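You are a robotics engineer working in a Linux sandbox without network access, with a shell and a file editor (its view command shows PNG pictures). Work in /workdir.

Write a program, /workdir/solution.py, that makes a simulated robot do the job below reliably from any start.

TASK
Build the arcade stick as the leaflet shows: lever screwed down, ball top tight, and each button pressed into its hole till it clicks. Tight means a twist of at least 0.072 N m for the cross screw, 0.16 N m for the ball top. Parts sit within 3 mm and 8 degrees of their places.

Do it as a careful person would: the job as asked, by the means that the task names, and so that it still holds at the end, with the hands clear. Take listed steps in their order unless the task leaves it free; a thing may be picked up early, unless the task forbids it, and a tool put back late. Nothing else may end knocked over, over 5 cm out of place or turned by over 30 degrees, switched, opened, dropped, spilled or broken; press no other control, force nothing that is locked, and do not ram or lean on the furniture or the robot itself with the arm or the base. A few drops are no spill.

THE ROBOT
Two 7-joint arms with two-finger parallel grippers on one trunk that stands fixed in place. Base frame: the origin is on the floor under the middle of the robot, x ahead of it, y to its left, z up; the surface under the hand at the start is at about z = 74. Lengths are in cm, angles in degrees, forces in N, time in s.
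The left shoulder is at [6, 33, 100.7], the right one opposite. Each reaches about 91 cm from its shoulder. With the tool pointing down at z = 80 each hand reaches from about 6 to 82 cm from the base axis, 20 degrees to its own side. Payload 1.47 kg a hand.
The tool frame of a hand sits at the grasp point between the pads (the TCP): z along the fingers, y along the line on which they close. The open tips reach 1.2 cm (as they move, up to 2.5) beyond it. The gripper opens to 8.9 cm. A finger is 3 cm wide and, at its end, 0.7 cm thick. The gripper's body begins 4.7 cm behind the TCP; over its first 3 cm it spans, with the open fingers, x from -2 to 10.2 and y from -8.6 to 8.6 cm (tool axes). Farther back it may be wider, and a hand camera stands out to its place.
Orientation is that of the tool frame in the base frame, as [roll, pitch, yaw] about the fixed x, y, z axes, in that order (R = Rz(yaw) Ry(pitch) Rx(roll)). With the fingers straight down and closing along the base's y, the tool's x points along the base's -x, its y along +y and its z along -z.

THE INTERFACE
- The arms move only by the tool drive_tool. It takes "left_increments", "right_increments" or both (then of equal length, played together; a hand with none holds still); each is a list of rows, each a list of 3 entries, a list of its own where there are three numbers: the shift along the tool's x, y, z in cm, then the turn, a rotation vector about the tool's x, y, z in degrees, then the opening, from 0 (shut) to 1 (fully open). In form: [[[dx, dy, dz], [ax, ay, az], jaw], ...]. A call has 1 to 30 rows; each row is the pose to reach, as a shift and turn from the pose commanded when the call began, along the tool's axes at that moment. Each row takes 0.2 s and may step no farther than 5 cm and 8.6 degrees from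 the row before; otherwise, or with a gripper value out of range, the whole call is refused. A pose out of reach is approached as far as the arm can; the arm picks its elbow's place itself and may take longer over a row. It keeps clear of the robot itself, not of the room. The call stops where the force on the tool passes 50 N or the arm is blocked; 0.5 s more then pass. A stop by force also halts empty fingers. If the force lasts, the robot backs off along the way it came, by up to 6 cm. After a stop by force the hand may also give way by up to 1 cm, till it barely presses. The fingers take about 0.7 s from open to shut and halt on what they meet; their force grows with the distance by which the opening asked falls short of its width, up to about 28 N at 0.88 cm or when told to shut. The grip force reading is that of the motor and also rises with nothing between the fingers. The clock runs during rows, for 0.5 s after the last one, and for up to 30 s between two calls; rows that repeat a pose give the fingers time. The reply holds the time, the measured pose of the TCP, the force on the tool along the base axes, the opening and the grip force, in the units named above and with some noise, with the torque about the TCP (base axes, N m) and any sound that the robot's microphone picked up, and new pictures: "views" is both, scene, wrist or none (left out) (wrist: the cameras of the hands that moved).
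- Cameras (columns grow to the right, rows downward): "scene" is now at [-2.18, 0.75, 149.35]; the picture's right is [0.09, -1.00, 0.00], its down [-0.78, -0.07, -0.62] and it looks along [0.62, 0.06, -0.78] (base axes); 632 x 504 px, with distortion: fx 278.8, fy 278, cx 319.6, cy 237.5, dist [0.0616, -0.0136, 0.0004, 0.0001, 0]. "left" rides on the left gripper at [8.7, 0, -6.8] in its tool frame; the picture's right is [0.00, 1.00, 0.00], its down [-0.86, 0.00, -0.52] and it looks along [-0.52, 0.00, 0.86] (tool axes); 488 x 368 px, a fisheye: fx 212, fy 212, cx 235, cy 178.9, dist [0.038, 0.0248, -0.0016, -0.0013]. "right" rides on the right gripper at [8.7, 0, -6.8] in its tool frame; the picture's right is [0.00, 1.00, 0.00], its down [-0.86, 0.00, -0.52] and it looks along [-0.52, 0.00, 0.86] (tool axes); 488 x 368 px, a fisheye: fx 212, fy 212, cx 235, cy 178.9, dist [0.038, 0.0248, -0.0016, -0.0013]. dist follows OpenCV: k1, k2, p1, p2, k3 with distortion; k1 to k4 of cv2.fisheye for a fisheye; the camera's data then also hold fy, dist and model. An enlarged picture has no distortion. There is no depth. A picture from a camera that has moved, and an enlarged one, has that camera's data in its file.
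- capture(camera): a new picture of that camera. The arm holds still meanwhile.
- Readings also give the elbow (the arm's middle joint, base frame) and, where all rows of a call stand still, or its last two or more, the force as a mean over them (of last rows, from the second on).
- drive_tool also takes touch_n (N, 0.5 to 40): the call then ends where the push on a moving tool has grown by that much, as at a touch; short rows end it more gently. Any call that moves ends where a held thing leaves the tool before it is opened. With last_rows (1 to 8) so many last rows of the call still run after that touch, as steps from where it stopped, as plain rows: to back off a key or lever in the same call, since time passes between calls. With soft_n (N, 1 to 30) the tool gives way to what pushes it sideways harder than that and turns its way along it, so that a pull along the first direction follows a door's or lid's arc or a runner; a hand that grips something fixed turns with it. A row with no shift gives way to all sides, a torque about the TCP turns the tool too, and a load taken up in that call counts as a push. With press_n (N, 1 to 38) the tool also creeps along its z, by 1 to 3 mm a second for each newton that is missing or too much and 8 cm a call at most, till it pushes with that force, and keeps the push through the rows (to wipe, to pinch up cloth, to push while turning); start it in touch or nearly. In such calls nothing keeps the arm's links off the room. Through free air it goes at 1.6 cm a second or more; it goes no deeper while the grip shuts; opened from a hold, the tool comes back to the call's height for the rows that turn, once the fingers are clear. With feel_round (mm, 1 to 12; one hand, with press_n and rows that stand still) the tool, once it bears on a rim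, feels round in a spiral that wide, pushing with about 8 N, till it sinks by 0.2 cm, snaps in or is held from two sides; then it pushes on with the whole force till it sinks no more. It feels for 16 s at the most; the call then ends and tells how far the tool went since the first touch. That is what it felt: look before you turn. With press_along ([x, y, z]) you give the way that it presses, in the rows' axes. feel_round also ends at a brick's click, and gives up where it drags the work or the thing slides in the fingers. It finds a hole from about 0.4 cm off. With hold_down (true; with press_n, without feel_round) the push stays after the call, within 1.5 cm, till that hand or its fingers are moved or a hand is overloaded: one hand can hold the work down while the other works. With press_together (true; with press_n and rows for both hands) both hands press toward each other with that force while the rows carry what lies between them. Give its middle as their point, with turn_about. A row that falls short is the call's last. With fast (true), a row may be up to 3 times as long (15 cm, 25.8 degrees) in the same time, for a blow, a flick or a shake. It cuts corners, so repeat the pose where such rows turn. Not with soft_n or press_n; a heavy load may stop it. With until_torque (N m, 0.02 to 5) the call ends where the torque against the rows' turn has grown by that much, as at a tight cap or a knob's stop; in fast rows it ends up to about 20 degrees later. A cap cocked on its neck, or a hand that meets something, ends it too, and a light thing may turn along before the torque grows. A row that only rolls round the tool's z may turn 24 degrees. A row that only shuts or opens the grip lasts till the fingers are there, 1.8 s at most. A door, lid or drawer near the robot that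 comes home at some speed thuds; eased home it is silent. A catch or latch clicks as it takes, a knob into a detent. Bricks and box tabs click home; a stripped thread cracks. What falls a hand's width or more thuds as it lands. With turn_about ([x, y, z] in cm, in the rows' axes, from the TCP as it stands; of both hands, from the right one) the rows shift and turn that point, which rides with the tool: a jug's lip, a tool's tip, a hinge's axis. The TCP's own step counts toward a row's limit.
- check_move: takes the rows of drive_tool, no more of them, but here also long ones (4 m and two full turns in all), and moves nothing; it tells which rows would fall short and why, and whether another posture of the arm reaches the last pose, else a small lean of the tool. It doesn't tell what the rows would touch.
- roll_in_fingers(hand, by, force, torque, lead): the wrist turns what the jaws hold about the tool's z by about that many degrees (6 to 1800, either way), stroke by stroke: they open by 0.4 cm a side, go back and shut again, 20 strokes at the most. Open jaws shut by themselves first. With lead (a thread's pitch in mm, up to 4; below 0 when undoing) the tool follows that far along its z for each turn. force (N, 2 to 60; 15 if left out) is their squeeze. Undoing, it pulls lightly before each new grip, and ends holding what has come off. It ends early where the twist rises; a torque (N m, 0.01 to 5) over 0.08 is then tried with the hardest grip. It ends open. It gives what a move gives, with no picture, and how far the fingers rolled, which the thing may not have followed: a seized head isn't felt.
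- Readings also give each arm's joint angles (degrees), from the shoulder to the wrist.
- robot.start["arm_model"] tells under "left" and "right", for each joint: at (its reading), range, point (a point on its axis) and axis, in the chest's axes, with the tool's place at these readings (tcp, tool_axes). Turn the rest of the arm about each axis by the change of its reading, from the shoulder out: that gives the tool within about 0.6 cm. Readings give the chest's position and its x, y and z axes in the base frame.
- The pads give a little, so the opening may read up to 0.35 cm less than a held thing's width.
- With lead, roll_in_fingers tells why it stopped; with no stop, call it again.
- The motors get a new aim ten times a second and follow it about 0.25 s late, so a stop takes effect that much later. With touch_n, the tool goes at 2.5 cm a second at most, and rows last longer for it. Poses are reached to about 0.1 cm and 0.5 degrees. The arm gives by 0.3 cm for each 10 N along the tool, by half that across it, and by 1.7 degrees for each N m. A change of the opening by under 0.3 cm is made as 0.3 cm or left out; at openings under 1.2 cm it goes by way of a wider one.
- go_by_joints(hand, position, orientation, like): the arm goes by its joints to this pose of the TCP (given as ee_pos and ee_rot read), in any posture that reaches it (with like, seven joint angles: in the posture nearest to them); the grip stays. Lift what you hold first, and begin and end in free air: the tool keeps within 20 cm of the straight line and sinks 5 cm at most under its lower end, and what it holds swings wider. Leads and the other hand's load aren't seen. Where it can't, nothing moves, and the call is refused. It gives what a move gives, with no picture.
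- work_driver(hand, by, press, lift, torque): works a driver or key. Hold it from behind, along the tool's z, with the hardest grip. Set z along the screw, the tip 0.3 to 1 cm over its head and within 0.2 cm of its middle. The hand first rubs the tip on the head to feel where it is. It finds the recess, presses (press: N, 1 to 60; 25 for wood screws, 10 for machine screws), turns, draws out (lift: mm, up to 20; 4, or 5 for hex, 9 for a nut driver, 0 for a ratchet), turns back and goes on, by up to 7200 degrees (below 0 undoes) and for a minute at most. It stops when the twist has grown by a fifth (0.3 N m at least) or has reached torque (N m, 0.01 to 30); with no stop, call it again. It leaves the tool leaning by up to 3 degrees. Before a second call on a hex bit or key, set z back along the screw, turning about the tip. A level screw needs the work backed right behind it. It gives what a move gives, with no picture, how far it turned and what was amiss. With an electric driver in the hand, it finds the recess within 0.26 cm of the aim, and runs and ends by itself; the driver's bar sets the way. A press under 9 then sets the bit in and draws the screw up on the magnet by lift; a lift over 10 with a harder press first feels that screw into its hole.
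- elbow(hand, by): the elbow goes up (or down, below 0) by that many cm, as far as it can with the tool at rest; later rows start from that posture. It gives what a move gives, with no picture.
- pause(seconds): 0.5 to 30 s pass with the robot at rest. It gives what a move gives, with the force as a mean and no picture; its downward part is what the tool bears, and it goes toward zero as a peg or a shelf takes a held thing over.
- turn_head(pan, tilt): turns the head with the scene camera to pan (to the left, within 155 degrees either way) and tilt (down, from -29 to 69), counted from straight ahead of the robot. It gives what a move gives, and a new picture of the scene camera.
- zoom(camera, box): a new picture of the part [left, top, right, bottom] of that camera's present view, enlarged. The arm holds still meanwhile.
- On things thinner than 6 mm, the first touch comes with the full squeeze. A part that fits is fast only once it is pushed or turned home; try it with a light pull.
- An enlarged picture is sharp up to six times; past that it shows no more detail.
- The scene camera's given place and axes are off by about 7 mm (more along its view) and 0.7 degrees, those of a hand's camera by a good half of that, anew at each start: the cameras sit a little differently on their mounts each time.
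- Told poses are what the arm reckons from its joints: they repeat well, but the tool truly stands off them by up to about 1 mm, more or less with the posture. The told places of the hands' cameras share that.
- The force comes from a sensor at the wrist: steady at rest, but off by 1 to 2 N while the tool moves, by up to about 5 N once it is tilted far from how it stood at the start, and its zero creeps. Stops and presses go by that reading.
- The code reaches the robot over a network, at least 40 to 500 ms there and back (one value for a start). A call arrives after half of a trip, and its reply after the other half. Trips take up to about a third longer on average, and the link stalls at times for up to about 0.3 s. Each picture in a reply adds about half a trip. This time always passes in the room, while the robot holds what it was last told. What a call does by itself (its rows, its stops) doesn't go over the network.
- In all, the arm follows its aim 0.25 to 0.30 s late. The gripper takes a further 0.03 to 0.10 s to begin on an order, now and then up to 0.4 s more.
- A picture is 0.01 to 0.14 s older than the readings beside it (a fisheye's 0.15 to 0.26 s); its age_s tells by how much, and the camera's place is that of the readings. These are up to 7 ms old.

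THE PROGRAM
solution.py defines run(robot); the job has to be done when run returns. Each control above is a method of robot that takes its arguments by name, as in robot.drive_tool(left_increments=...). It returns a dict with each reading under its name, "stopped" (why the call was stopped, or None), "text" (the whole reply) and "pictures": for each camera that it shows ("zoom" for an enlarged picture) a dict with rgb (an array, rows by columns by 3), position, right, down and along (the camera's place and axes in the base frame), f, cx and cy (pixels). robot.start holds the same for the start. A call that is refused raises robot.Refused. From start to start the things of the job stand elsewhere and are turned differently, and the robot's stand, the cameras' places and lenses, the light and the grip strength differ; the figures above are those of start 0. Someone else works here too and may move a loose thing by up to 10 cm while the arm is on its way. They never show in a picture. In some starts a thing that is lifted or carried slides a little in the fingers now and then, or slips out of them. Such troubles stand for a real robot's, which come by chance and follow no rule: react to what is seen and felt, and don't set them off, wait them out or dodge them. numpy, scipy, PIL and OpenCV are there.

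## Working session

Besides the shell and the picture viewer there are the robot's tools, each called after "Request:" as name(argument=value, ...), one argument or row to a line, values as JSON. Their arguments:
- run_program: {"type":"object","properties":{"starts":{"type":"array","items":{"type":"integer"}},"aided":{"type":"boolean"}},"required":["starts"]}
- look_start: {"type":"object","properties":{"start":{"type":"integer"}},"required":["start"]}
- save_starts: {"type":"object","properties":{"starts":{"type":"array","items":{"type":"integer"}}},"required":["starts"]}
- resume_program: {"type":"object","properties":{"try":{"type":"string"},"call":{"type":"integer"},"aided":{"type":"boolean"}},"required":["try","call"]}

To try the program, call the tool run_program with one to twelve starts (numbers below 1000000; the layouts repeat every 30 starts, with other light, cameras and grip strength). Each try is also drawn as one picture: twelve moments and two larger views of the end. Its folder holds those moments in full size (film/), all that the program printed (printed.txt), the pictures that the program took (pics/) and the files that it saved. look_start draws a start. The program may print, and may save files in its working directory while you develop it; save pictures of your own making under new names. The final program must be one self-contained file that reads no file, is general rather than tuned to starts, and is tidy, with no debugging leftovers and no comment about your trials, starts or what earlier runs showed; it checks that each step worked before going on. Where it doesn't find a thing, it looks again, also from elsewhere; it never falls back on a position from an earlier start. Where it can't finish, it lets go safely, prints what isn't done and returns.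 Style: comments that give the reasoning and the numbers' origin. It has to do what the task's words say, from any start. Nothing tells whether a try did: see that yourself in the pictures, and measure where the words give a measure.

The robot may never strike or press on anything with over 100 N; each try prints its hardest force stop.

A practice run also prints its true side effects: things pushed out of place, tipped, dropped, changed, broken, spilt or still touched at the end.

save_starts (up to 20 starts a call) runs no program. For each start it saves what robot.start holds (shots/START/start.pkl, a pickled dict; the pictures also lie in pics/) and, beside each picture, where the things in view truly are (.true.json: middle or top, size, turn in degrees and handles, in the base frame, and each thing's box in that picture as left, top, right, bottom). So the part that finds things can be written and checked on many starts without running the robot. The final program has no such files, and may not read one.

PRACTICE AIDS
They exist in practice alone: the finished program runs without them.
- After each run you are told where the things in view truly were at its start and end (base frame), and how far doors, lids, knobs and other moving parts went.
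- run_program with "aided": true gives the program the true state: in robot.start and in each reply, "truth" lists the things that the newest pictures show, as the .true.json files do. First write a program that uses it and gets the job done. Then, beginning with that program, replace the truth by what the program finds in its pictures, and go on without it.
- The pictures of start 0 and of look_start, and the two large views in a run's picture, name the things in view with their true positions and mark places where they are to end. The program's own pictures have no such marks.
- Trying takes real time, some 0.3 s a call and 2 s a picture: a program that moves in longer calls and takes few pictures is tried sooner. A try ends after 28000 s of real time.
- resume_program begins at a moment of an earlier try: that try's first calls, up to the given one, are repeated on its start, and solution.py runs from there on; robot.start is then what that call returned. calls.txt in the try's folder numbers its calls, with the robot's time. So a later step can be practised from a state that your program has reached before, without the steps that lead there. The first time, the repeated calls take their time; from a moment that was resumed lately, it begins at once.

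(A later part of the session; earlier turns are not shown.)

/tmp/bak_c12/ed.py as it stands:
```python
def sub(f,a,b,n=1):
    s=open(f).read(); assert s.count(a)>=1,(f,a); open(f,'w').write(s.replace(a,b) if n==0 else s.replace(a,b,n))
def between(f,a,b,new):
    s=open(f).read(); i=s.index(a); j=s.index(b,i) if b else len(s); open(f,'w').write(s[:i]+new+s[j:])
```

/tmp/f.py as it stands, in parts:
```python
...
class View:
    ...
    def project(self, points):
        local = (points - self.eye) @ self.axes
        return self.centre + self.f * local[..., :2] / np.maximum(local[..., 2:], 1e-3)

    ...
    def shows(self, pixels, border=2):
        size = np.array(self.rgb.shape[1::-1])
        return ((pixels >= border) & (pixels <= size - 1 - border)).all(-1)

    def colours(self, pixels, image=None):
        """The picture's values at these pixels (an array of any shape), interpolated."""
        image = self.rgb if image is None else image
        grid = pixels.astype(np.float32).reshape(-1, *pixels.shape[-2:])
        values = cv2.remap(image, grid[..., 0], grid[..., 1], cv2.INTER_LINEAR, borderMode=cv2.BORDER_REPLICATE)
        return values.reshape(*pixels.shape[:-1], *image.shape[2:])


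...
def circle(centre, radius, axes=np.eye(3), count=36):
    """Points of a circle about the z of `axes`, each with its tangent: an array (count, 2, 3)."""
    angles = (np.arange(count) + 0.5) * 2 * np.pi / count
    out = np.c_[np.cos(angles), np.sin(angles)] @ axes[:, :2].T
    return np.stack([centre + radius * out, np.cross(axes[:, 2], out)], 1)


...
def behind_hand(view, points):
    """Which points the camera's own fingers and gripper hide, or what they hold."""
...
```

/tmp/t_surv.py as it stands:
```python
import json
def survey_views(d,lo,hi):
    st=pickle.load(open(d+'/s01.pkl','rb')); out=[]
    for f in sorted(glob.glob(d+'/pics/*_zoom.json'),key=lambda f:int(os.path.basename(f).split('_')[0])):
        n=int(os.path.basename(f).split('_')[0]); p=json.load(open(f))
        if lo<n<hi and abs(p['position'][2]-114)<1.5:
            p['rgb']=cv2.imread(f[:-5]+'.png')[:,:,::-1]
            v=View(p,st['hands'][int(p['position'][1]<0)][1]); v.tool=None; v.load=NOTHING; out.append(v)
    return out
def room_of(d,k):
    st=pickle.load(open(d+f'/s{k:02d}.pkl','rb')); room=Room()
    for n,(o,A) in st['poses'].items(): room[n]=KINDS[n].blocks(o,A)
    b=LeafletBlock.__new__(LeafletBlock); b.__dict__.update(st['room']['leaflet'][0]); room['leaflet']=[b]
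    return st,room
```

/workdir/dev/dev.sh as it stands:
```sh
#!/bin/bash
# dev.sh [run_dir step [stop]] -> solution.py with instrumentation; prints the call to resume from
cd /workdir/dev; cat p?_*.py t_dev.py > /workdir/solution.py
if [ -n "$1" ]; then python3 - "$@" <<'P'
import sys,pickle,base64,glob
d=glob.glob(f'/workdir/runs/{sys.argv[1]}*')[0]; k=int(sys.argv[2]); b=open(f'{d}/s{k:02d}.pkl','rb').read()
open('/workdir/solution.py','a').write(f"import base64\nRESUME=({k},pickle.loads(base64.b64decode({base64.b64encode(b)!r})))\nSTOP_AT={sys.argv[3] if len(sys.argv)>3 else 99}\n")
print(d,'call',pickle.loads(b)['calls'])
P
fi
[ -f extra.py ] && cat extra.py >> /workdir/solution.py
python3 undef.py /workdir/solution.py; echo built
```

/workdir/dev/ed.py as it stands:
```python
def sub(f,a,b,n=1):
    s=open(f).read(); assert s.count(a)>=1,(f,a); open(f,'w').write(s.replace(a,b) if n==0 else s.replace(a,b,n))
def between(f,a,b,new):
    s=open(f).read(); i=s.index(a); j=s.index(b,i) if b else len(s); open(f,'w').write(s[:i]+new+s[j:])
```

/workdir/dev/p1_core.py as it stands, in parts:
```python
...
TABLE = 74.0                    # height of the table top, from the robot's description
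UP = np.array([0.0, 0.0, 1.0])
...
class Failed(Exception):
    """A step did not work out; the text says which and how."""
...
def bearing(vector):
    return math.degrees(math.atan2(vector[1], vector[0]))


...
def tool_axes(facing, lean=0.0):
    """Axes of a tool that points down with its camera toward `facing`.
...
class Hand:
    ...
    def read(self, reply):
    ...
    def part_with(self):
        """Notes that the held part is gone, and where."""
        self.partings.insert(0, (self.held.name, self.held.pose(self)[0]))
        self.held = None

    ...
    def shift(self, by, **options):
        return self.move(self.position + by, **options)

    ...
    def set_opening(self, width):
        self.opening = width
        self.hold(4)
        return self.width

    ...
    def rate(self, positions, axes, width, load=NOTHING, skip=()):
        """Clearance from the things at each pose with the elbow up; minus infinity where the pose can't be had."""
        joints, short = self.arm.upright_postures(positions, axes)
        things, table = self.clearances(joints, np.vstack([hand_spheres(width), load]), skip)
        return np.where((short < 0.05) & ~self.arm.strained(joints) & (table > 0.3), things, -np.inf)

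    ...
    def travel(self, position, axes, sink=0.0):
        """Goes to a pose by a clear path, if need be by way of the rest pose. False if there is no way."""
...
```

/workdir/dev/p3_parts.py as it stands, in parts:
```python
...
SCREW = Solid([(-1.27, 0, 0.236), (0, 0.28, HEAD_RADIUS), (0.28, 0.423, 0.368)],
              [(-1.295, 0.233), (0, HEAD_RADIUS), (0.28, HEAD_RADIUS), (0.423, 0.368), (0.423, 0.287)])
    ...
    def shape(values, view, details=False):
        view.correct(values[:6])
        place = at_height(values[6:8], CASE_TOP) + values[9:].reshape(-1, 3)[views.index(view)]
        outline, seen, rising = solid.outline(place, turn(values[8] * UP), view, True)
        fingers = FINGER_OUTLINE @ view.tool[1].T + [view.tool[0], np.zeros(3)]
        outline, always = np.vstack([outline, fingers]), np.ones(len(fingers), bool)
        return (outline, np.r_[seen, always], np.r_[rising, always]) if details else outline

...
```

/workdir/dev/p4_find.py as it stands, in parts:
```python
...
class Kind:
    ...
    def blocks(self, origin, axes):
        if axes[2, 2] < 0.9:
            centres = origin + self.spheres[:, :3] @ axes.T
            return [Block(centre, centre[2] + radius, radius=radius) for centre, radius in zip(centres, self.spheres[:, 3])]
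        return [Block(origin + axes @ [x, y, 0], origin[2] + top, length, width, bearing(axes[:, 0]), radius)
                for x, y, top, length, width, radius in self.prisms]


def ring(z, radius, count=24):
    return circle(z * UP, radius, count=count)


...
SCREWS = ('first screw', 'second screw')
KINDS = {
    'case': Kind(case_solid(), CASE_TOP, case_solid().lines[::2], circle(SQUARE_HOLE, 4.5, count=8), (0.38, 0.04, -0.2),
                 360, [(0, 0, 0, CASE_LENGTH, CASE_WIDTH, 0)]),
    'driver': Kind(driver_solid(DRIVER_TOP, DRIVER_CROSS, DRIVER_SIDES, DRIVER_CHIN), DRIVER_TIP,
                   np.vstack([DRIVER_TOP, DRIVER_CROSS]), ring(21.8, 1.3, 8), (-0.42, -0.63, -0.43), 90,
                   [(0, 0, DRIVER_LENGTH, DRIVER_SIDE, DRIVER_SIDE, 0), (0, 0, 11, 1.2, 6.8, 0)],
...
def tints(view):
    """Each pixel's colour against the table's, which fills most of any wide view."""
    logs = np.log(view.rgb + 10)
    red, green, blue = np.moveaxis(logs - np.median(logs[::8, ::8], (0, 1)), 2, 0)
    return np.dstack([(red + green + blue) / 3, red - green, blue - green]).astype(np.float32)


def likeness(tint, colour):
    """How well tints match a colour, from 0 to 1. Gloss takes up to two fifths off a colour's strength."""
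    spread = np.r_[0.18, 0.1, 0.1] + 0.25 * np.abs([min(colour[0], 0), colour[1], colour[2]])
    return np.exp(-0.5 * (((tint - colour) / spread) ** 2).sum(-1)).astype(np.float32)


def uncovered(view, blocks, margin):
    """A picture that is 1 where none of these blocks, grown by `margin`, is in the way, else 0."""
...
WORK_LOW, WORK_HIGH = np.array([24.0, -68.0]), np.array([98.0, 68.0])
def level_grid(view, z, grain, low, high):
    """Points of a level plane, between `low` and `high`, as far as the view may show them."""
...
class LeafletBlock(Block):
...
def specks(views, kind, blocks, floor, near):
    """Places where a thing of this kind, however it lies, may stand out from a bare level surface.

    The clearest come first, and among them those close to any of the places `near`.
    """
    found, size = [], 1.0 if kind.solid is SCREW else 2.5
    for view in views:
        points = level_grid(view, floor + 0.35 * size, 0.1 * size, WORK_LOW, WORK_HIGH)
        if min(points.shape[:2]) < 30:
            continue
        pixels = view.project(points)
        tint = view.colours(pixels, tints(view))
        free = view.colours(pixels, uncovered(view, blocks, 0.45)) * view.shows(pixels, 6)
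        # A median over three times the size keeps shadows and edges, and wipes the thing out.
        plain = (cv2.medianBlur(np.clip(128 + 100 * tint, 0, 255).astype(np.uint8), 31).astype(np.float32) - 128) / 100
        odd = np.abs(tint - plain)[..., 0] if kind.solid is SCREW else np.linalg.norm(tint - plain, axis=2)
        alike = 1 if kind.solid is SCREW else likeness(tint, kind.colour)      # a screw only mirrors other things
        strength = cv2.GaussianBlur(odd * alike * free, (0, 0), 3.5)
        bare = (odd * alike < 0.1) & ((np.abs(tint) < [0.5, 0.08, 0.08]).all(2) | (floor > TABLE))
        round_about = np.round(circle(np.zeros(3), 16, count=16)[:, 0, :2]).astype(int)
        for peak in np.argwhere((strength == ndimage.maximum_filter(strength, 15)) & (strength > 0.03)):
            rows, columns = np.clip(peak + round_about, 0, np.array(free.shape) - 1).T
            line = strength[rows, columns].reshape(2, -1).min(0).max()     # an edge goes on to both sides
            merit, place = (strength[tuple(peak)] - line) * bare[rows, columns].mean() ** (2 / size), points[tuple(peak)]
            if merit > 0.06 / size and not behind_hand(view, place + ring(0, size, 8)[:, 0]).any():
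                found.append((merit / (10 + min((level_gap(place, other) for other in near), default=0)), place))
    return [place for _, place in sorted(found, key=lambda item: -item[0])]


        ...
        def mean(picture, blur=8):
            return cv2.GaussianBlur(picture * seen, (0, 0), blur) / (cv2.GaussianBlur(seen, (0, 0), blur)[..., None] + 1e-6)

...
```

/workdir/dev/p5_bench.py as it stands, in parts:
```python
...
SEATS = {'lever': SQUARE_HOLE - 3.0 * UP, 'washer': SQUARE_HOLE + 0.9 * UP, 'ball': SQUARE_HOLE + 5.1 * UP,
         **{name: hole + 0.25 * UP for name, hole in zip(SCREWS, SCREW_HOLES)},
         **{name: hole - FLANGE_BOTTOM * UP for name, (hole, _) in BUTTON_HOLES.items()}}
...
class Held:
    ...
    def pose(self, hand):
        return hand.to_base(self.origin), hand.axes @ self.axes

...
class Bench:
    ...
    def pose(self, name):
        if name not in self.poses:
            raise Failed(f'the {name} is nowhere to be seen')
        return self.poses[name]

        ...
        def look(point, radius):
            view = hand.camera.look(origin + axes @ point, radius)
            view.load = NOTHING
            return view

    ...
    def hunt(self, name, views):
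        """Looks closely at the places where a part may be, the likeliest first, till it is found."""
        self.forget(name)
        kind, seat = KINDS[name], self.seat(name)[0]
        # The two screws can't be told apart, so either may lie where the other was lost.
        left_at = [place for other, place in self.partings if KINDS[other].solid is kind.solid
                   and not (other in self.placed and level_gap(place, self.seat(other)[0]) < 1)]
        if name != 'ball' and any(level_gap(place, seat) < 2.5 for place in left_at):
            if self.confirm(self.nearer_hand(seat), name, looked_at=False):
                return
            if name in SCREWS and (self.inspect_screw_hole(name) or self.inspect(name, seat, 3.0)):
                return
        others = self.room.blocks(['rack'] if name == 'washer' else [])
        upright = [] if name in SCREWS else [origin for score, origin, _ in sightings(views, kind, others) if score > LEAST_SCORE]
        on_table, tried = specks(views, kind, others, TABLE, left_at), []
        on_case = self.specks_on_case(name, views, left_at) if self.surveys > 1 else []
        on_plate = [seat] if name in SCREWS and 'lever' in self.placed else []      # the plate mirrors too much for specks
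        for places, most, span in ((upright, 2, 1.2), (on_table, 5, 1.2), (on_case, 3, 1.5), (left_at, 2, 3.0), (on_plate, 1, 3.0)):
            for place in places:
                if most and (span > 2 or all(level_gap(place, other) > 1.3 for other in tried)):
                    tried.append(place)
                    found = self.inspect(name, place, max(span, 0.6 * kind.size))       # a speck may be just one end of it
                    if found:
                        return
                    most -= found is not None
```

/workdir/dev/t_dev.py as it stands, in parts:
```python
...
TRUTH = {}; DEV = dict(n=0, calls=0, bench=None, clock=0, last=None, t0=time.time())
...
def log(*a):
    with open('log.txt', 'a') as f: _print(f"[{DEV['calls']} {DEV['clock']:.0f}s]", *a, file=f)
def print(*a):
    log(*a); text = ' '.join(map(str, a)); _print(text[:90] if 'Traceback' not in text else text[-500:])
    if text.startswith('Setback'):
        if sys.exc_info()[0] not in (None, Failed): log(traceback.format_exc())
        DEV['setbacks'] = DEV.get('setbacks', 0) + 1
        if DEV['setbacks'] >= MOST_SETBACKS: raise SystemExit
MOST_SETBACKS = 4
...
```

View /tmp/a.jpg

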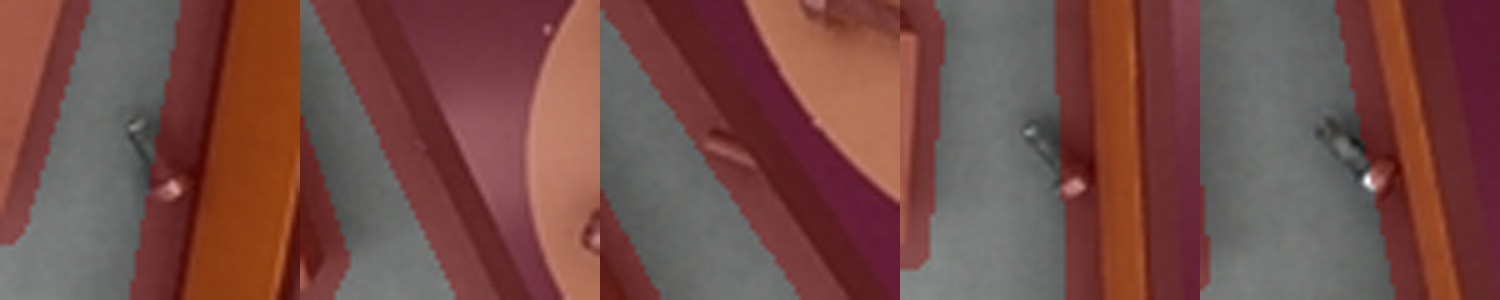

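```bash
cd /workdir/dev; cat > /tmp/t_sp.py <<'E'
exec(open('/tmp/t_surv.py').read())
def specks2(views, kind, blocks, floor, margin=.45, mode=0):
    found, size = [], 1.0 if kind.solid is SCREW else 2.5
    for view in views:
        points = level_grid(view, floor + 0.35 * size, 0.1 * size, WORK_LOW, WORK_HIGH)
        if min(points.shape[:2]) < 30: continue
        pixels = view.project(points)
        tint = view.colours(pixels, tints(view))
        free = view.colours(pixels, uncovered(view, blocks, margin)) * view.shows(pixels, 6)
        plain = (cv2.medianBlur(np.clip(128 + 100 * tint, 0, 255).astype(np.uint8), 31).astype(np.float32) - 128) / 100
        odd = np.abs(tint - plain)[..., 0] if kind.solid is SCREW else np.linalg.norm(tint - plain, axis=2)
        alike = 1 if kind.solid is SCREW else likeness(tint, kind.colour)
        strength = cv2.GaussianBlur(odd * alike * free, (0, 0), 3.5)
        bare = (odd * alike < 0.1) & ((np.abs(tint) < [0.5, 0.08, 0.08]).all(2) | (floor > TABLE))
        if mode: bare = np.where(free > 0.5, bare, mode)
        round_about = np.round(circle(np.zeros(3), 16, count=16)[:, 0, :2]).astype(int)
        for peak in np.argwhere((strength == ndimage.maximum_filter(strength, 15)) & (strength > 0.03)):
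            rows, columns = np.clip(peak + round_about, 0, np.array(free.shape) - 1).T
            line = strength[rows, columns].reshape(2, -1).min(0).max()
            merit, place = (strength[tuple(peak)] - line) * bare[rows, columns].mean() ** (2 / size), points[tuple(peak)]
            if not behind_hand(view, place + ring(0, size, 8)[:, 0]).any(): found.append((merit, strength[tuple(peak)], line, bare[rows, columns].mean(), *place[:2]))
    return np.array(sorted(found,reverse=True))
def with_tools(views,st):
    for v in views:
        mount=st['hands'][0][2]
        A=v.told_axes@mount[1].T; v.tool=(v.told_eye-A@mount[0],A,8.9)
    return views
E
cat <<'E' | ./r.sh
exec(open('/tmp/t_sp.py').read())
d='/workdir/runs/060_start302'
st,room=room_of(d,4); views=with_tools(survey_views(d,1283,1372),st); print(len(views))
o,A=st['poses']['case']; P=o+A@[-15.2,1.9,-4.9]
for margin,mode in ((.45,0),(.45,.8),(.25,0),(.25,.8)):
    F=specks2(views,KINDS[SCREWS[0]],room.blocks(),TABLE,margin,mode)
    near=np.hypot(*(F[:,4:]-P[:2]).T)<1.3
    print(margin,mode,'ranks',np.flatnonzero(near)); print(F[near][:3]); print(F[:7,[0,4,5]].round(3).tolist())
E
```

```text
19
0.45 0 ranks [ 1  7 10]
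[[ 0.054  0.202  0.03   0.562 59.761 22.859]
 [ 0.043  0.162  0.024  0.562 59.884 22.871]
 [ 0.039  0.115  0.015  0.625 59.798 23.06 ]]
[[0.067, 72.8, -62.4], [0.054, 59.761, 22.859], [0.05, 46.4, -62.4], [0.05, 38.7, -62.3], [0.047, 30.7, -62.3], [0.046, 43.9, -62.4], [0.045, 56.9, -33.504]]
0.45 0.8 ranks [0 3 4]
[[ 0.124  0.202  0.03   0.85  59.761 22.859]
 [ 0.099  0.162  0.024  0.85  59.884 22.871]
 [ 0.083  0.115  0.015  0.913 59.798 23.06 ]]
[[0.124, 59.761, 22.859], [0.114, 54.0, 40.533], [0.107, 72.8, -62.4], [0.099, 59.884, 22.871], [0.083, 59.798, 23.06], [0.071, 41.8, -11.382], [0.068, 66.917, -17.992]]
0.25 0 ranks [1 3 4]
[[ 0.07   0.256  0.036  0.562 59.661 22.659]
 [ 0.065  0.234  0.027  0.562 59.684 22.671]
 [ 0.055  0.136  0.02   0.688 59.798 22.96 ]]
[[0.078, 75.695, -28.64], [0.07, 59.661, 22.659], [0.067, 72.8, -62.4], [0.065, 59.684, 22.671], [0.055, 59.798, 22.96], [0.05, 46.4, -62.4], [0.05, 38.7, -62.3]]
0.25 0.8 ranks [0 1 8]
[[ 0.159  0.256  0.036  0.85  59.661 22.659]
 [ 0.149  0.234  0.027  0.85  59.684 22.671]
 [ 0.096  0.136  0.02   0.913 59.798 22.96 ]]
[[0.159, 59.661, 22.659], [0.149, 59.684, 22.671], [0.123, 53.8, 40.433], [0.118, 77.756, 8.913], [0.107, 72.8, -62.4], [0.101, 41.8, -11.182], [0.097, 66.817, -17.792]]
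```

```bash
cd /workdir/dev && python3 - <<'E'
from ed import *
sub('p4_find.py','if merit > 0.06 / size and','if merit > 0.035 / size and')
sub('p5_bench.py','''        for places, most, span in ((upright, 2, 1.2), (on_table, 5, 1.2), (on_case, 3, 1.5), (left_at, 2, 3.0), (on_plate, 1, 3.0)):
''','''        for places, most, span in ((upright, 2, 1.2), (on_table, 4 + self.surveys, 1.2), (on_case, 3, 1.5),
                                   (left_at, 2, 3.0), (on_plate, 1, 3.0)):
''')
E
cat > /tmp/extra_screw2.py <<'E'

_ssu = stand_screw_up
def stand_screw_up(bench, hand):
    rng = DEV.setdefault('rng', np.random.default_rng(int(abs(bench.pose('case')[0][0] * 1e5)) % 100000))
    k = DEV['drops'] = DEV.get('drops', 0) + 1
    if k in (1, 3):
        o, A = bench.pose('case')
        for _ in range(20):
            spot = SEATS[hand.held.name] + [*rng.normal(size=2) * (.5 if k == 1 else 2.5), 0]
            P = o + A @ spot + UP * rng.uniform(1.5, 3.5)
            tool = tool_axes(bearing(P - hand.arm.shoulder) + rng.uniform(-60, 60))
            if hand.rate((P - tool @ hand.held.origin)[None], tool[None], 2)[0] > .5 and hand.travel(P - tool @ hand.held.origin, tool): break
        hand.set_opening(2); hand.shift(3 * UP); name = hand.held.name
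        hand.part_with()
        hand.set_opening(0); hand.camera.look(P, 10)
        log('DROP', spot.round(1), P.round(1), [(np.round((np.array(s['centre']) - o) @ A, 1).tolist(), s.get('tilt')) for s in TRUTH['screws']])
        raise Failed('test drop')
    _ssu(bench, hand)
STOP_AT = 5; MOST_SETBACKS = 6
E
cp /tmp/extra_screw2.py extra.py; ./dev.sh
```

```text
built
```

Request:
run_program(
  starts=[311,312,313,314,315,316],
  aided=true,
)

```text
start 311: the program ran to its end; ended at 1518 s after 1016 calls; force stops 0; side effects: none; picture: runs/061_start311/film.png
truly, at the start (base frame, cm): arcade stick case middle [71.5, 3.1, 76.6], turned 89.0 degrees; joystick lever middle [56.2, 3.2, 77.7], turned -169.0 degrees; dust washer middle [68.9, 33.5, 76.9], turned -67.0 degrees; cross screw middle [68.4, 44.2, 74.4], turned -123.0 degrees; cross screw middle [48.4, 12.7, 74.3], turned 139.0 degrees; ball top middle [78.8, 42.4, 75.7], turned -23.0 degrees; pink push button middle [65.8, -18.9, 75.6], turned -169.0 degrees; white push button middle [52.6, -33.6, 75.6], turned 16.0 degrees; green push button middle [64.9, -30.5, 75.6], turned -149.0 degrees; blue push button middle [49.6, -14.7, 75.6], turned 70.0 degrees; red push button middle [78.5, -20.0, 75.6], turned 175.0 degrees; grey push button middle [68.0, -40.1, 75.6], turned -154.0 degrees; orange push button middle [55.5, -15.2, 75.6], turned -124.0 degrees; yellow push button middle [51.5, -22.6, 75.6], turned 122.0 degrees; electric cross screwdriver middle [54.5, 32.4, 89.9], turned -61.0 degrees; way bar (green end pushed in: it drives in; red: o middle [54.1, 32.2, 84.8], slid to 0.5 (shut -0.5, open 0.5)
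truly, at the end (base frame, cm): arcade stick case middle [58.1, 5.4, 76.6], turned 74.0 degrees; joystick lever middle [55.7, -2.3, 79.9], turned 73.0 degrees; dust washer middle [68.9, 33.5, 76.9], turned -67.0 degrees; cross screw middle [52.4, -1.3, 79.5], turned 165.0 degrees; cross screw middle [58.9, -3.3, 79.5], turned -14.0 degrees; pink push button middle [65.8, -18.9, 75.6], turned -169.0 degrees; white push button middle [52.6, -33.6, 75.6], turned 16.0 degrees; green push button middle [64.9, -30.5, 75.6], turned -149.0 degrees; blue push button middle [49.6, -14.7, 75.6], turned 70.0 degrees; red push button middle [78.5, -20.0, 75.6], turned 175.0 degrees; grey push button middle [68.0, -40.1, 75.6], turned -154.0 degrees; orange push button middle [55.5, -15.2, 75.6], turned -124.0 degrees; yellow push button middle [51.5, -22.6, 75.6], turned 122.0 degrees; way bar (green end pushed in: it drives in; red: o middle [54.1, 32.2, 84.8], slid to 0.5 (shut -0.5, open 0.5); electric cross screwdriver middle [54.5, 32.4, 89.9], turned -61.0 degrees; electric cross screwdriver shaft middle [54.6, 32.5, 79.5], turned to -0.0 degrees (shut 0.0, open 360.0)
truly, parts that move: way bar (green end pushed in: it drives in; red: o slides from -5 (shut) to 5 (open) mm: 5 at the start, 5 to 5 on the way, 5 at the end; electric cross screwdriver shaft turns from 0 (shut) to 360 (open) degrees: -0 at the start, -0 to -0 on the way, -0 at the end
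Setback: test drop.
Setback: the first screw has slipped out of the fingers.
Setback: the first screw has slipped out of the fingers.
Setback: test drop.

start 312: the program ran to its end; ended at 1115 s after 645 calls; force stops 0; side effects: none; picture: runs/061_start312/film.png
truly, at the start (base frame, cm): arcade stick case middle [62.5, -2.0, 76.6], turned -90.0 degrees; joystick lever middle [46.3, 18.8, 77.7], turned 116.0 degrees; dust washer middle [73.0, 25.5, 76.9], turned -94.0 degrees; ball top middle [69.1, 39.5, 75.7], turned -13.0 degrees; pink push button middle [46.9, -23.1, 75.6], turned -132.0 degrees; white push button middle [53.7, -38.2, 75.6], turned 47.0 degrees; green push button middle [73.6, -45.3, 75.6], turned -120.0 degrees; blue push button middle [69.0, -29.2, 75.6], turned -179.0 degrees; red push button middle [79.8, -22.4, 75.6], turned 118.0 degrees; grey push button middle [62.1, -30.6, 75.6], turned -119.0 degrees; orange push button middle [45.2, -6.4, 75.6], turned 18.0 degrees; yellow push button middle [53.1, -21.0, 75.6], turned 159.0 degrees; electric cross screwdriver middle [49.5, 33.2, 89.9], turned -83.0 degrees; way bar (green end pushed in: it drives in; red: o middle [49.0, 33.2, 84.8], slid to 0.5 (shut -0.5, open 0.5); electric cross screwdriver shaft middle [49.6, 33.2, 79.5], turned to -0.0 degrees (shut 0.0, open 360.0); tool block middle [49.6, 33.2, 77.5], turned -83.0 degrees
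truly, at the end (base frame, cm): arcade stick case middle [60.4, -1.5, 76.6], turned -88.0 degrees; joystick lever middle [60.1, 6.6, 79.9], turned 92.0 degrees; dust washer middle [73.0, 25.5, 76.9], turned -94.0 degrees; cross screw middle [63.6, 6.7, 79.5], turned 135.0 degrees; cross screw middle [56.8, 6.5, 79.5], turned 110.0 degrees; ball top middle [65.5, 32.1, 75.7], turned -19.0 degrees; pink push button middle [46.9, -23.1, 75.6], turned -132.0 degrees; white push button middle [53.7, -38.2, 75.6], turned 47.0 degrees; green push button middle [73.6, -45.3, 75.6], turned -120.0 degrees; blue push button middle [69.0, -29.2, 75.6], turned -179.0 degrees; red push button middle [79.8, -22.4, 75.6], turned 118.0 degrees; grey push button middle [62.1, -30.6, 75.6], turned -119.0 degrees; orange push button middle [45.2, -6.4, 75.6], turned 18.0 degrees; yellow push button middle [53.1, -21.0, 75.6], turned 159.0 degrees; screw holder middle [72.9, 24.1, 75.6], turned -94.0 degrees; way bar (green end pushed in: it drives in; red: o middle [49.0, 33.2, 84.8], slid to 0.5 (shut -0.5, open 0.5)
truly, parts that move: way bar (green end pushed in: it drives in; red: o slides from -5 (shut) to 5 (open) mm: 5 at the start, 5 to 5 on the way, 5 at the end; electric cross screwdriver shaft turns from 0 (shut) to 360 (open) degrees: -0 at the start, -0 to -0 on the way, -0 at the end
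Setback: test drop.
Setback: test drop.

start 313: the program ran to its end; ended at 943 s after 639 calls; force stops 0; side effects: none; picture: runs/061_start313/film.png
truly, at the start (base frame, cm): arcade stick case middle [62.8, -1.9, 76.6], turned -90.0 degrees; joystick lever middle [41.9, 14.5, 77.7], turned 142.0 degrees; dust washer middle [70.7, 27.1, 76.9], turned -111.0 degrees; ball top middle [76.3, 38.5, 75.7], turned -71.0 degrees; pink push button middle [53.2, -24.1, 75.6], turned -97.0 degrees; white push button middle [62.4, -30.4, 75.6], turned -47.0 degrees; green push button middle [47.4, -8.6, 75.6], turned 92.0 degrees; blue push button middle [77.5, -26.3, 75.6], turned 31.0 degrees; red push button middle [42.0, -28.6, 75.6], turned 129.0 degrees; grey push button middle [69.4, -22.5, 75.6], turned 4.0 degrees; orange push button middle [43.5, -3.2, 75.6], turned -6.0 degrees; yellow push button middle [70.3, -38.6, 75.6], turned -32.0 degrees; electric cross screwdriver middle [53.5, 29.8, 89.9], turned -72.0 degrees; way bar (green end pushed in: it drives in; red: o middle [53.1, 29.7, 84.8], slid to 0.5 (shut -0.5, open 0.5); electric cross screwdriver shaft middle [53.6, 29.9, 79.5], turned to -0.0 degrees (shut 0.0, open 360.0); tool block middle [53.6, 29.9, 77.5], turned -72.0 degrees
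truly, at the end (base frame, cm): arcade stick case middle [60.6, -0.8, 76.6], turned -88.0 degrees; joystick lever middle [60.4, 7.3, 79.9], turned 92.0 degrees; dust washer middle [70.7, 27.1, 76.9], turned -111.0 degrees; cross screw middle [63.8, 7.4, 79.5], turned 169.0 degrees; cross screw middle [57.0, 7.1, 79.5], turned -162.0 degrees; ball top middle [76.3, 38.5, 75.7], turned -71.0 degrees; pink push button middle [53.2, -24.1, 75.6], turned -97.0 degrees; white push button middle [62.4, -30.4, 75.6], turned -47.0 degrees; green push button middle [51.0, -36.0, 75.6], turned 58.0 degrees; blue push button middle [77.5, -26.3, 75.6], turned 31.0 degrees; red push button middle [42.0, -28.6, 75.6], turned 129.0 degrees; grey push button middle [69.4, -22.5, 75.6], turned 4.0 degrees; orange push button middle [43.5, -3.2, 75.6], turned -6.0 degrees; yellow push button middle [70.3, -38.6, 75.6], turned -32.0 degrees; way bar (green end pushed in: it drives in; red: o middle [53.1, 29.7, 84.8], slid to 0.5 (shut -0.5, open 0.5); electric cross screwdriver middle [53.5, 29.8, 89.9], turned -72.0 degrees
truly, parts that move: way bar (green end pushed in: it drives in; red: o slides from -5 (shut) to 5 (open) mm: 5 at the start, 5 to 5 on the way, 5 at the end; electric cross screwdriver shaft turns from 0 (shut) to 360 (open) degrees: -0 at the start, -0 to -0 on the way, -0 at the end
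Setback: test drop.
Setback: test drop.

start 314: the program ran to its end; ended at 1585 s after 1059 calls; force stops 0; side effects: none; picture: runs/061_start314/film.png
truly, at the start (base frame, cm): arcade stick case middle [63.3, 17.6, 76.6], turned -90.0 degrees; joystick lever middle [46.7, 16.6, 77.7], turned -173.0 degrees; dust washer middle [69.5, 48.5, 76.9], turned -84.0 degrees; ball top middle [76.9, 38.9, 75.7], turned -159.0 degrees; pink push button middle [57.8, -23.2, 75.6], turned -48.0 degrees; white push button middle [45.6, 7.9, 75.6], turned 172.0 degrees; green push button middle [60.8, -3.8, 75.6], turned -13.0 degrees; blue push button middle [73.0, -4.0, 75.6], turned -97.0 degrees; red push button middle [65.3, -12.4, 75.6], turned 166.0 degrees; grey push button middle [82.4, -5.1, 75.6], turned 119.0 degrees; orange push button middle [36.1, 4.3, 75.6], turned -17.0 degrees; yellow push button middle [47.0, -4.8, 75.6], turned -135.0 degrees; electric cross screwdriver middle [55.5, 40.2, 89.9], turned -80.0 degrees; way bar (green end pushed in: it drives in; red: o middle [55.1, 40.1, 84.8], slid to 0.5 (shut -0.5, open 0.5); electric cross screwdriver shaft middle [55.6, 40.2, 79.5], turned to -0.0 degrees (shut 0.0, open 360.0); tool block middle [55.6, 40.2, 77.5], turned -80.0 degrees
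truly, at the end (base frame, cm): arcade stick case middle [63.3, 17.6, 76.6], turned -90.0 degrees; joystick lever middle [63.4, 25.6, 79.9], turned -90.0 degrees; cross screw middle [61.8, 29.9, 79.5], turned -73.0 degrees; cross screw middle [66.8, 25.7, 79.5], turned -163.0 degrees; ball top middle [76.9, 38.9, 75.7], turned -159.0 degrees; pink push button middle [57.8, -23.2, 75.6], turned -48.0 degrees; white push button middle [45.6, 7.9, 75.6], turned 172.0 degrees; green push button middle [60.8, -3.8, 75.6], turned -13.0 degrees; blue push button middle [73.0, -4.0, 75.6], turned -97.0 degrees; red push button middle [65.3, -12.4, 75.6], turned 166.0 degrees; grey push button middle [82.4, -5.1, 75.6], turned 119.0 degrees; orange push button middle [36.1, 4.3, 75.6], turned -17.0 degrees; yellow push button middle [47.0, -4.8, 75.6], turned -135.0 degrees; electric cross screwdriver middle [55.5, 40.2, 89.9], turned -80.0 degrees; way bar (green end pushed in: it drives in; red: o middle [55.1, 40.1, 84.8], slid to 0.5 (shut -0.5, open 0.5); electric cross screwdriver shaft middle [55.6, 40.2, 79.5], turned to -0.0 degrees (shut 0.0, open 360.0)
truly, parts that move: way bar (green end pushed in: it drives in; red: o slides from -5 (shut) to 5 (open) mm: 5 at the start, 5 to 5 on the way, 5 at the end; electric cross screwdriver shaft turns from 0 (shut) to 360 (open) degrees: -0 at the start, -0 to -0 on the way, -0 at the end
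Setback: test drop.
Setback: the second screw is not where it was.
Setback: test drop.
Setback: the second screw has slipped out of the fingers.
Setback: the second screw has slipped out of the fingers.
Setback: the second screw has slipped out of the fingers.

start 315: the program ran to its end; ended at 2415 s after 1736 calls; force stops 0; side effects: none; picture: runs/061_start315/film.png
truly, at the start (base frame, cm): arcade stick case middle [69.2, -3.9, 76.6], turned 91.0 degrees; joystick lever middle [48.3, 10.8, 77.7], turned 94.0 degrees; dust washer middle [74.8, 26.7, 76.9], turned -94.0 degrees; ball top middle [74.8, 38.1, 75.6], turned 139.0 degrees; pink push button middle [45.5, -0.8, 75.6], turned -108.0 degrees; white push button middle [64.2, -30.5, 75.6], turned -67.0 degrees; green push button middle [73.9, -41.7, 75.6], turned 17.0 degrees; blue push button middle [49.9, -12.5, 75.6], turned 145.0 degrees; red push button middle [45.5, -46.0, 75.6], turned 65.0 degrees; grey push button middle [37.7, -21.7, 75.6], turned -153.0 degrees; orange push button middle [55.0, 2.3, 75.6], turned -115.0 degrees; yellow push button middle [39.5, -27.4, 75.6], turned -38.0 degrees; electric cross screwdriver middle [54.2, 31.5, 89.9], turned -108.0 degrees; way bar (green end pushed in: it drives in; red: o middle [53.8, 31.7, 84.8], slid to 0.5 (shut -0.5, open 0.5); electric cross screwdriver shaft middle [54.3, 31.5, 79.5], turned to -0.0 degrees (shut 0.0, open 360.0); tool block middle [54.3, 31.5, 77.5], turned -108.0 degrees
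truly, at the end (base frame, cm): arcade stick case middle [53.7, -0.4, 76.6], turned 75.0 degrees; joystick lever middle [51.5, -8.2, 79.9], turned 76.0 degrees; dust washer middle [74.8, 26.7, 76.9], turned -94.0 degrees; cross screw middle [54.8, -9.1, 79.5], turned -43.0 degrees; cross screw middle [48.2, -7.4, 79.5], turned -178.0 degrees; ball top middle [74.8, 38.1, 75.6], turned 139.0 degrees; pink push button middle [36.1, -6.0, 75.6], turned -100.0 degrees; white push button middle [64.2, -30.5, 75.6], turned -67.0 degrees; green push button middle [73.9, -41.7, 75.6], turned 17.0 degrees; blue push button middle [36.2, 21.1, 75.6], turned 176.0 degrees; red push button middle [45.5, -46.0, 75.6], turned 65.0 degrees; grey push button middle [37.7, -21.7, 75.6], turned -153.0 degrees; orange push button middle [39.1, 36.0, 75.6], turned -79.0 degrees; yellow push button middle [39.5, -27.4, 75.6], turned -38.0 degrees; electric cross screwdriver middle [54.2, 31.5, 89.9], turned -108.0 degrees; arcade stick leaflet middle [93.9, -9.2, 87.3], turned -81.0 degrees
truly, parts that move: way bar (green end pushed in: it drives in; red: o slides from -5 (shut) to 5 (open) mm: 5 at the start, 5 to 5 on the way, 5 at the end; electric cross screwdriver shaft turns from 0 (shut) to 360 (open) degrees: -0 at the start, -0 to -0 on the way, -0 at the end
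Setback: test drop.
Setback: the first screw cannot be carried to its place.
Setback: test drop.
Setback: the first screw would not go in.

start 316: the program ran to its end; ended at 2340 s after 1689 calls; force stops 0; side effects: stick screw0 is still touched; picture: runs/061_start316/film.png
truly, at the start (base frame, cm): arcade stick case middle [62.5, -2.0, 76.6], turned -90.0 degrees; joystick lever middle [55.4, 19.1, 77.7], turned -178.0 degrees; dust washer middle [81.9, 23.8, 76.9], turned -53.0 degrees; ball top middle [72.7, 39.1, 75.7], turned 21.0 degrees; pink push button middle [62.0, -24.6, 75.6], turned -2.0 degrees; white push button middle [66.4, -34.4, 75.6], turned 131.0 degrees; green push button middle [42.8, 0.1, 75.6], turned -41.0 degrees; blue push button middle [46.6, 10.5, 75.6], turned 169.0 degrees; red push button middle [75.5, -31.2, 75.6], turned -147.0 degrees; grey push button middle [42.3, -18.9, 75.6], turned -45.0 degrees; orange push button middle [76.7, 4.0, 75.6], turned -12.0 degrees; yellow push button middle [46.7, -33.0, 75.6], turned 73.0 degrees; electric cross screwdriver middle [56.8, 35.9, 89.9], turned -117.0 degrees; way bar (green end pushed in: it drives in; red: o middle [56.4, 36.1, 84.8], slid to 0.5 (shut -0.5, open 0.5); electric cross screwdriver shaft middle [56.9, 35.8, 79.5], turned to -0.0 degrees (shut 0.0, open 360.0); tool block middle [56.9, 35.8, 77.5], turned -117.0 degrees
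truly, at the end (base frame, cm): arcade stick case middle [60.4, -1.5, 76.6], turned -88.0 degrees; joystick lever middle [60.3, 6.6, 79.9], turned -88.0 degrees; dust washer middle [81.9, 23.8, 76.9], turned -53.0 degrees; cross screw middle [63.4, 6.6, 82.9], turned 78.0 degrees; ball top middle [72.7, 39.1, 75.7], turned 21.0 degrees; pink push button middle [62.0, -24.6, 75.6], turned -2.0 degrees; white push button middle [66.4, -34.4, 75.6], turned 131.0 degrees; green push button middle [42.8, 0.1, 75.6], turned -41.0 degrees; blue push button middle [46.6, 10.5, 75.6], turned 169.0 degrees; red push button middle [75.5, -31.2, 75.6], turned -147.0 degrees; grey push button middle [42.3, -18.9, 75.6], turned -45.0 degrees; orange push button middle [36.1, -9.0, 75.6], turned -66.0 degrees; yellow push button middle [46.7, -33.0, 75.6], turned 73.0 degrees; screw holder middle [82.8, 22.7, 75.6], turned -53.0 degrees; way bar (green end pushed in: it drives in; red: o middle [56.4, 36.1, 84.8], slid to 0.5 (shut -0.5, open 0.5); electric cross screwdriver middle [56.8, 35.9, 89.9], turned -117.0 degrees
truly, parts that move: way bar (green end pushed in: it drives in; red: o slides from -5 (shut) to 5 (open) mm: 5 at the start, 5 to 5 on the way, 5 at the end; electric cross screwdriver shaft turns from 0 (shut) to 360 (open) degrees: -0 at the start, -0 to -0 on the way, -0 at the end
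Setback: test drop.
Setback: the first screw would not go in.
Setback: the first screw is not where it was.
Setback: test drop.
Setback: the first screw would not go in.
Setback: the first screw does not sit in the fingers as it should.
```

```bash
cd /workdir/runs; for s in 316; do echo "=== $s"; grep -v "None #\|False #\|inspect \(red\|ball\)\|on case \(red\|ball\)\|sight . driver" 061_start$s/log.txt | awk '/DROP/{n++} n>=1' | cut -c1-190 | head -70; done
```

```text
=== 316
[192 288s] DROP [-8.1  3.8  0.2] [64.   6.7 82.3] [([-8.5, 3.4, 0.6], 82)]
[192 288s] Setback: test drop.
[304 444s]  sight l case #18 q 1.00 err [-0.05 -0.13  0.09] tilt 0.0/0 yaw 0.2
[306 445s]  seat first screw False h -0.12 #19 q 0.50 err [-0.08 -0.48 -0.86] tilt 0.0/82
[322 469s]  on case first screw [[60.1, 11.9], [61.6, 11.9]]
[330 484s]  inspect first screw [62.42 14.87 74.35] True #23 q 0.64 err [-0.1  -0.08  0.14] tilt 80.0/80
[330 484s]  on case second screw [[60.1, 11.9]]
[404 612s]  survey ['second screw MISSING']
[409 624s]  sight l first screw #40 q 0.75 err [-0.09 -0.08  0.11] tilt 80.0/80
[411 628s]   lower touch off [0.06 0.03 0.38] F [-0.4 -0.3  0.2]
[412 630s]  grip first screw l lean 0 reach 59 w 1.83 at [62.59 16.19 76.56]
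[416 643s]   lower touch off [-0.04  0.04  0.35] F [-0.4  0.   0.4]
[418 646s]  set down [36.6  -9.99 80.54]
[428 664s]  inspect first screw [35.94 -9.05 74.37] True #42 q 0.66 err [-0.01  0.01  0.19] tilt 80.0/80
[432 671s]  sight r first screw #43 q 0.78 err [-0.03  0.07  0.17] tilt 80.0/80
[434 675s]   lower touch off [ 0.05 -0.08  0.27] F [-0.8 -0.1  0.2]
[435 677s]  grip first screw r lean 0 reach 40 w 0.87 at [37.34 -8.01 76.54]
[440 683s]  sight r case #44 q 0.99 err [-0.01  0.04  0.05] tilt 0.0/0 yaw 0.3
[442 687s]  flipped right [-21.9  81.6  76.7  99.7 -57.7  29.5 -33.7] [ 45.  67.  85.  37. -34.  47.]
[450 697s]  held first screw #45 q 0.82 hold [-1.16 -0.01  2.09] z [ 0.09  0.01 -1.  ] err [-0.    0.08  0.09] tilt 5.0/5
[454 701s]  held first screw #46 q 0.80 hold [-1.16  0.01  2.03] z [ 0.09  0.01 -1.  ] err [-0.04  0.07  0.12] tilt 0.6/1
[458 704s]  sight r case #47 q 1.00 err [-0.02  0.03  0.04] tilt 0.0/0 yaw 0.4
[463 708s]   lower touch off [-0.05  0.09  1.39] F [-0.8  0.4  0.2]
[468 711s]  held first screw #48 q 0.78 hold [-1.18  0.01  2.04] z [ 0.09  0.01 -1.  ] err [-0.06  0.09  0.08] tilt 0.3/0
[472 714s]  sight r case #49 q 1.00 err [-0.03  0.03  0.05] tilt 0.0/0 yaw 0.4
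[477 718s]   lower touch off [ 0.09 -0.    1.34] F [-0.9  0.3  0.5]
[482 722s]  held first screw #50 q 0.81 hold [-1.19 -0.01  2.06] z [ 0.09  0.01 -1.  ] err [-0.14  0.07  0.01] tilt 0.2/1
[486 724s]  sight r case #51 q 1.00 err [-0.04  0.04  0.05] tilt 0.0/0 yaw 0.4
[491 729s]   lower touch off [0.02 0.03 1.35] F [-1.1  0.9  1.2]
[496 732s]  held first screw #52 q 0.81 hold [-1.21  0.01  2.05] z [ 0.1   0.01 -0.99] err [-0.14  0.02  0.01] tilt 0.3/1
[500 734s]  sight r case #53 q 1.00 err [-0.05  0.03  0.04] tilt 0.0/0 yaw 0.4
[505 739s]   lower touch off [0.   0.09 1.35] F [-0.9  0.1  0.2]
[510 742s]  held first screw #54 q 0.79 hold [-1.21 -0.    2.08] z [ 0.09  0.01 -1.  ] err [-0.15  0.09  0.02] tilt 0.6/1
[514 745s]  sight r case #55 q 1.00 err [-0.02  0.03  0.03] tilt 0.0/0 yaw 0.4
[519 750s]   lower touch off [-0.08  0.08  1.3 ] F [-0.8  0.3  0.6]
[524 753s]  held first screw #56 q 0.79 hold [-1.2  -0.03  2.08] z [ 0.1   0.01 -1.  ] err [-0.11  0.04 -0.  ] tilt 0.2/1
[528 755s]  sight r case #57 q 1.00 err [-0.02  0.02  0.04] tilt 0.0/0 yaw 0.4
[533 760s]   lower touch off [ 0.02 -0.01  1.64] F [-0.4 -0.1  0. ]
[538 763s]  held first screw #58 q 0.78 hold [-1.2   0.02  2.03] z [ 0.1   0.01 -1.  ] err [-0.11  0.05  0.08] tilt 0.1/1
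[542 765s]  sight r case #59 q 1.00 err [-0.02  0.03  0.03] tilt 0.0/0 yaw 0.4
[547 770s]   lower touch off [0.04 0.12 1.3 ] F [-0.6  0.6  0.3]
[552 773s]  held first screw #60 q 0.80 hold [-1.18  0.03  2.01] z [ 0.09  0.   -1.  ] err [-0.13  0.06  0.04] tilt 0.8/0
[556 775s]  sight r case #61 q 1.00 err [-0.    0.04  0.05] tilt 0.0/0 yaw 0.4
[561 780s]   lower touch off [0.04 0.05 1.63] F [-0.7  0.2  0.4]
[566 783s]  held first screw #62 q 0.78 hold [-1.16 -0.01  2.06] z [ 0.1 -0.  -1. ] err [-0.11  0.05  0.05] tilt 0.2/1
[570 785s]  sight r case #63 q 1.00 err [-0.02  0.03  0.05] tilt 0.0/0 yaw 0.4
[575 790s]   lower touch off [ 0.01 -0.02  1.31] F [-0.8  0.2  0.5]
[580 793s]  held first screw #64 q 0.84 hold [-1.18 -0.02  2.  ] z [ 0.1 -0.  -1. ] err [-0.08  0.02  0.06] tilt 0.0/1
[584 796s]  sight r case #65 q 1.00 err [-0.01  0.04  0.06] tilt 0.0/0 yaw 0.4
[589 800s]   lower touch off [0.06 0.01 1.67] F [-0.3  0.3 -0.1]
[594 804s]  held first screw #66 q 0.78 hold [-1.18 -0.04  2.  ] z [ 0.09 -0.01 -1.  ] err [-0.06  0.1   0.09] tilt 0.3/0
[598 806s]  sight r case #67 q 1.00 err [-0.03  0.04  0.05] tilt 0.0/0 yaw 0.4
[603 811s]   lower touch off [-0.02  0.03  1.63] F [-0.4  0.   0.6]
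[608 814s]  held first screw #68 q 0.81 hold [-1.19 -0.    2.04] z [ 0.1  -0.01 -1.  ] err [-0.07  0.12  0.08] tilt 0.4/0
[612 816s]  sight r case #69 q 1.00 err [-0.03  0.03  0.05] tilt 0.0/0 yaw 0.4
[617 821s]   lower touch off [0.06 0.15 1.59] F [-0.5  0.3  0.5]
[618 822s] Setback: the first screw would not go in.
[618 822s] Traceback (most recent call last):
  File "solution.py", line 2509, in persist
    return step(bench, *arguments)
  File "solution.py", line 2348, in set_screw_in
    insert(bench, hand, Mating(-SCREW_LENGTH, 0.75, 0.5, up=1.6, back=0.8), mouth, aim)
    ~~~~~~^^^^^^^^^^^^^^^^^^^^^^^^^^^^^^^^^^^^^^^^^^^^^^^^^^^^^^^^^^^^^^^^^^^^^^^^^^^^^
  File "solution.py", line 2158, in insert
    raise WouldNotGoIn(f'the {hand.held.name} would not go in')
<run_path>.WouldNotGoIn: the first screw would not go in

[622 829s]   lower touch off [0.13 0.05 1.36] F [-0.5  0.1 -0.1]
[624 832s]  set down [37.06 10.34 81.57]
[735 985s]  sight l case #73 q 1.00 err [-0.03 -0.15  0.08] tilt 0.0/0 yaw 0.2
```

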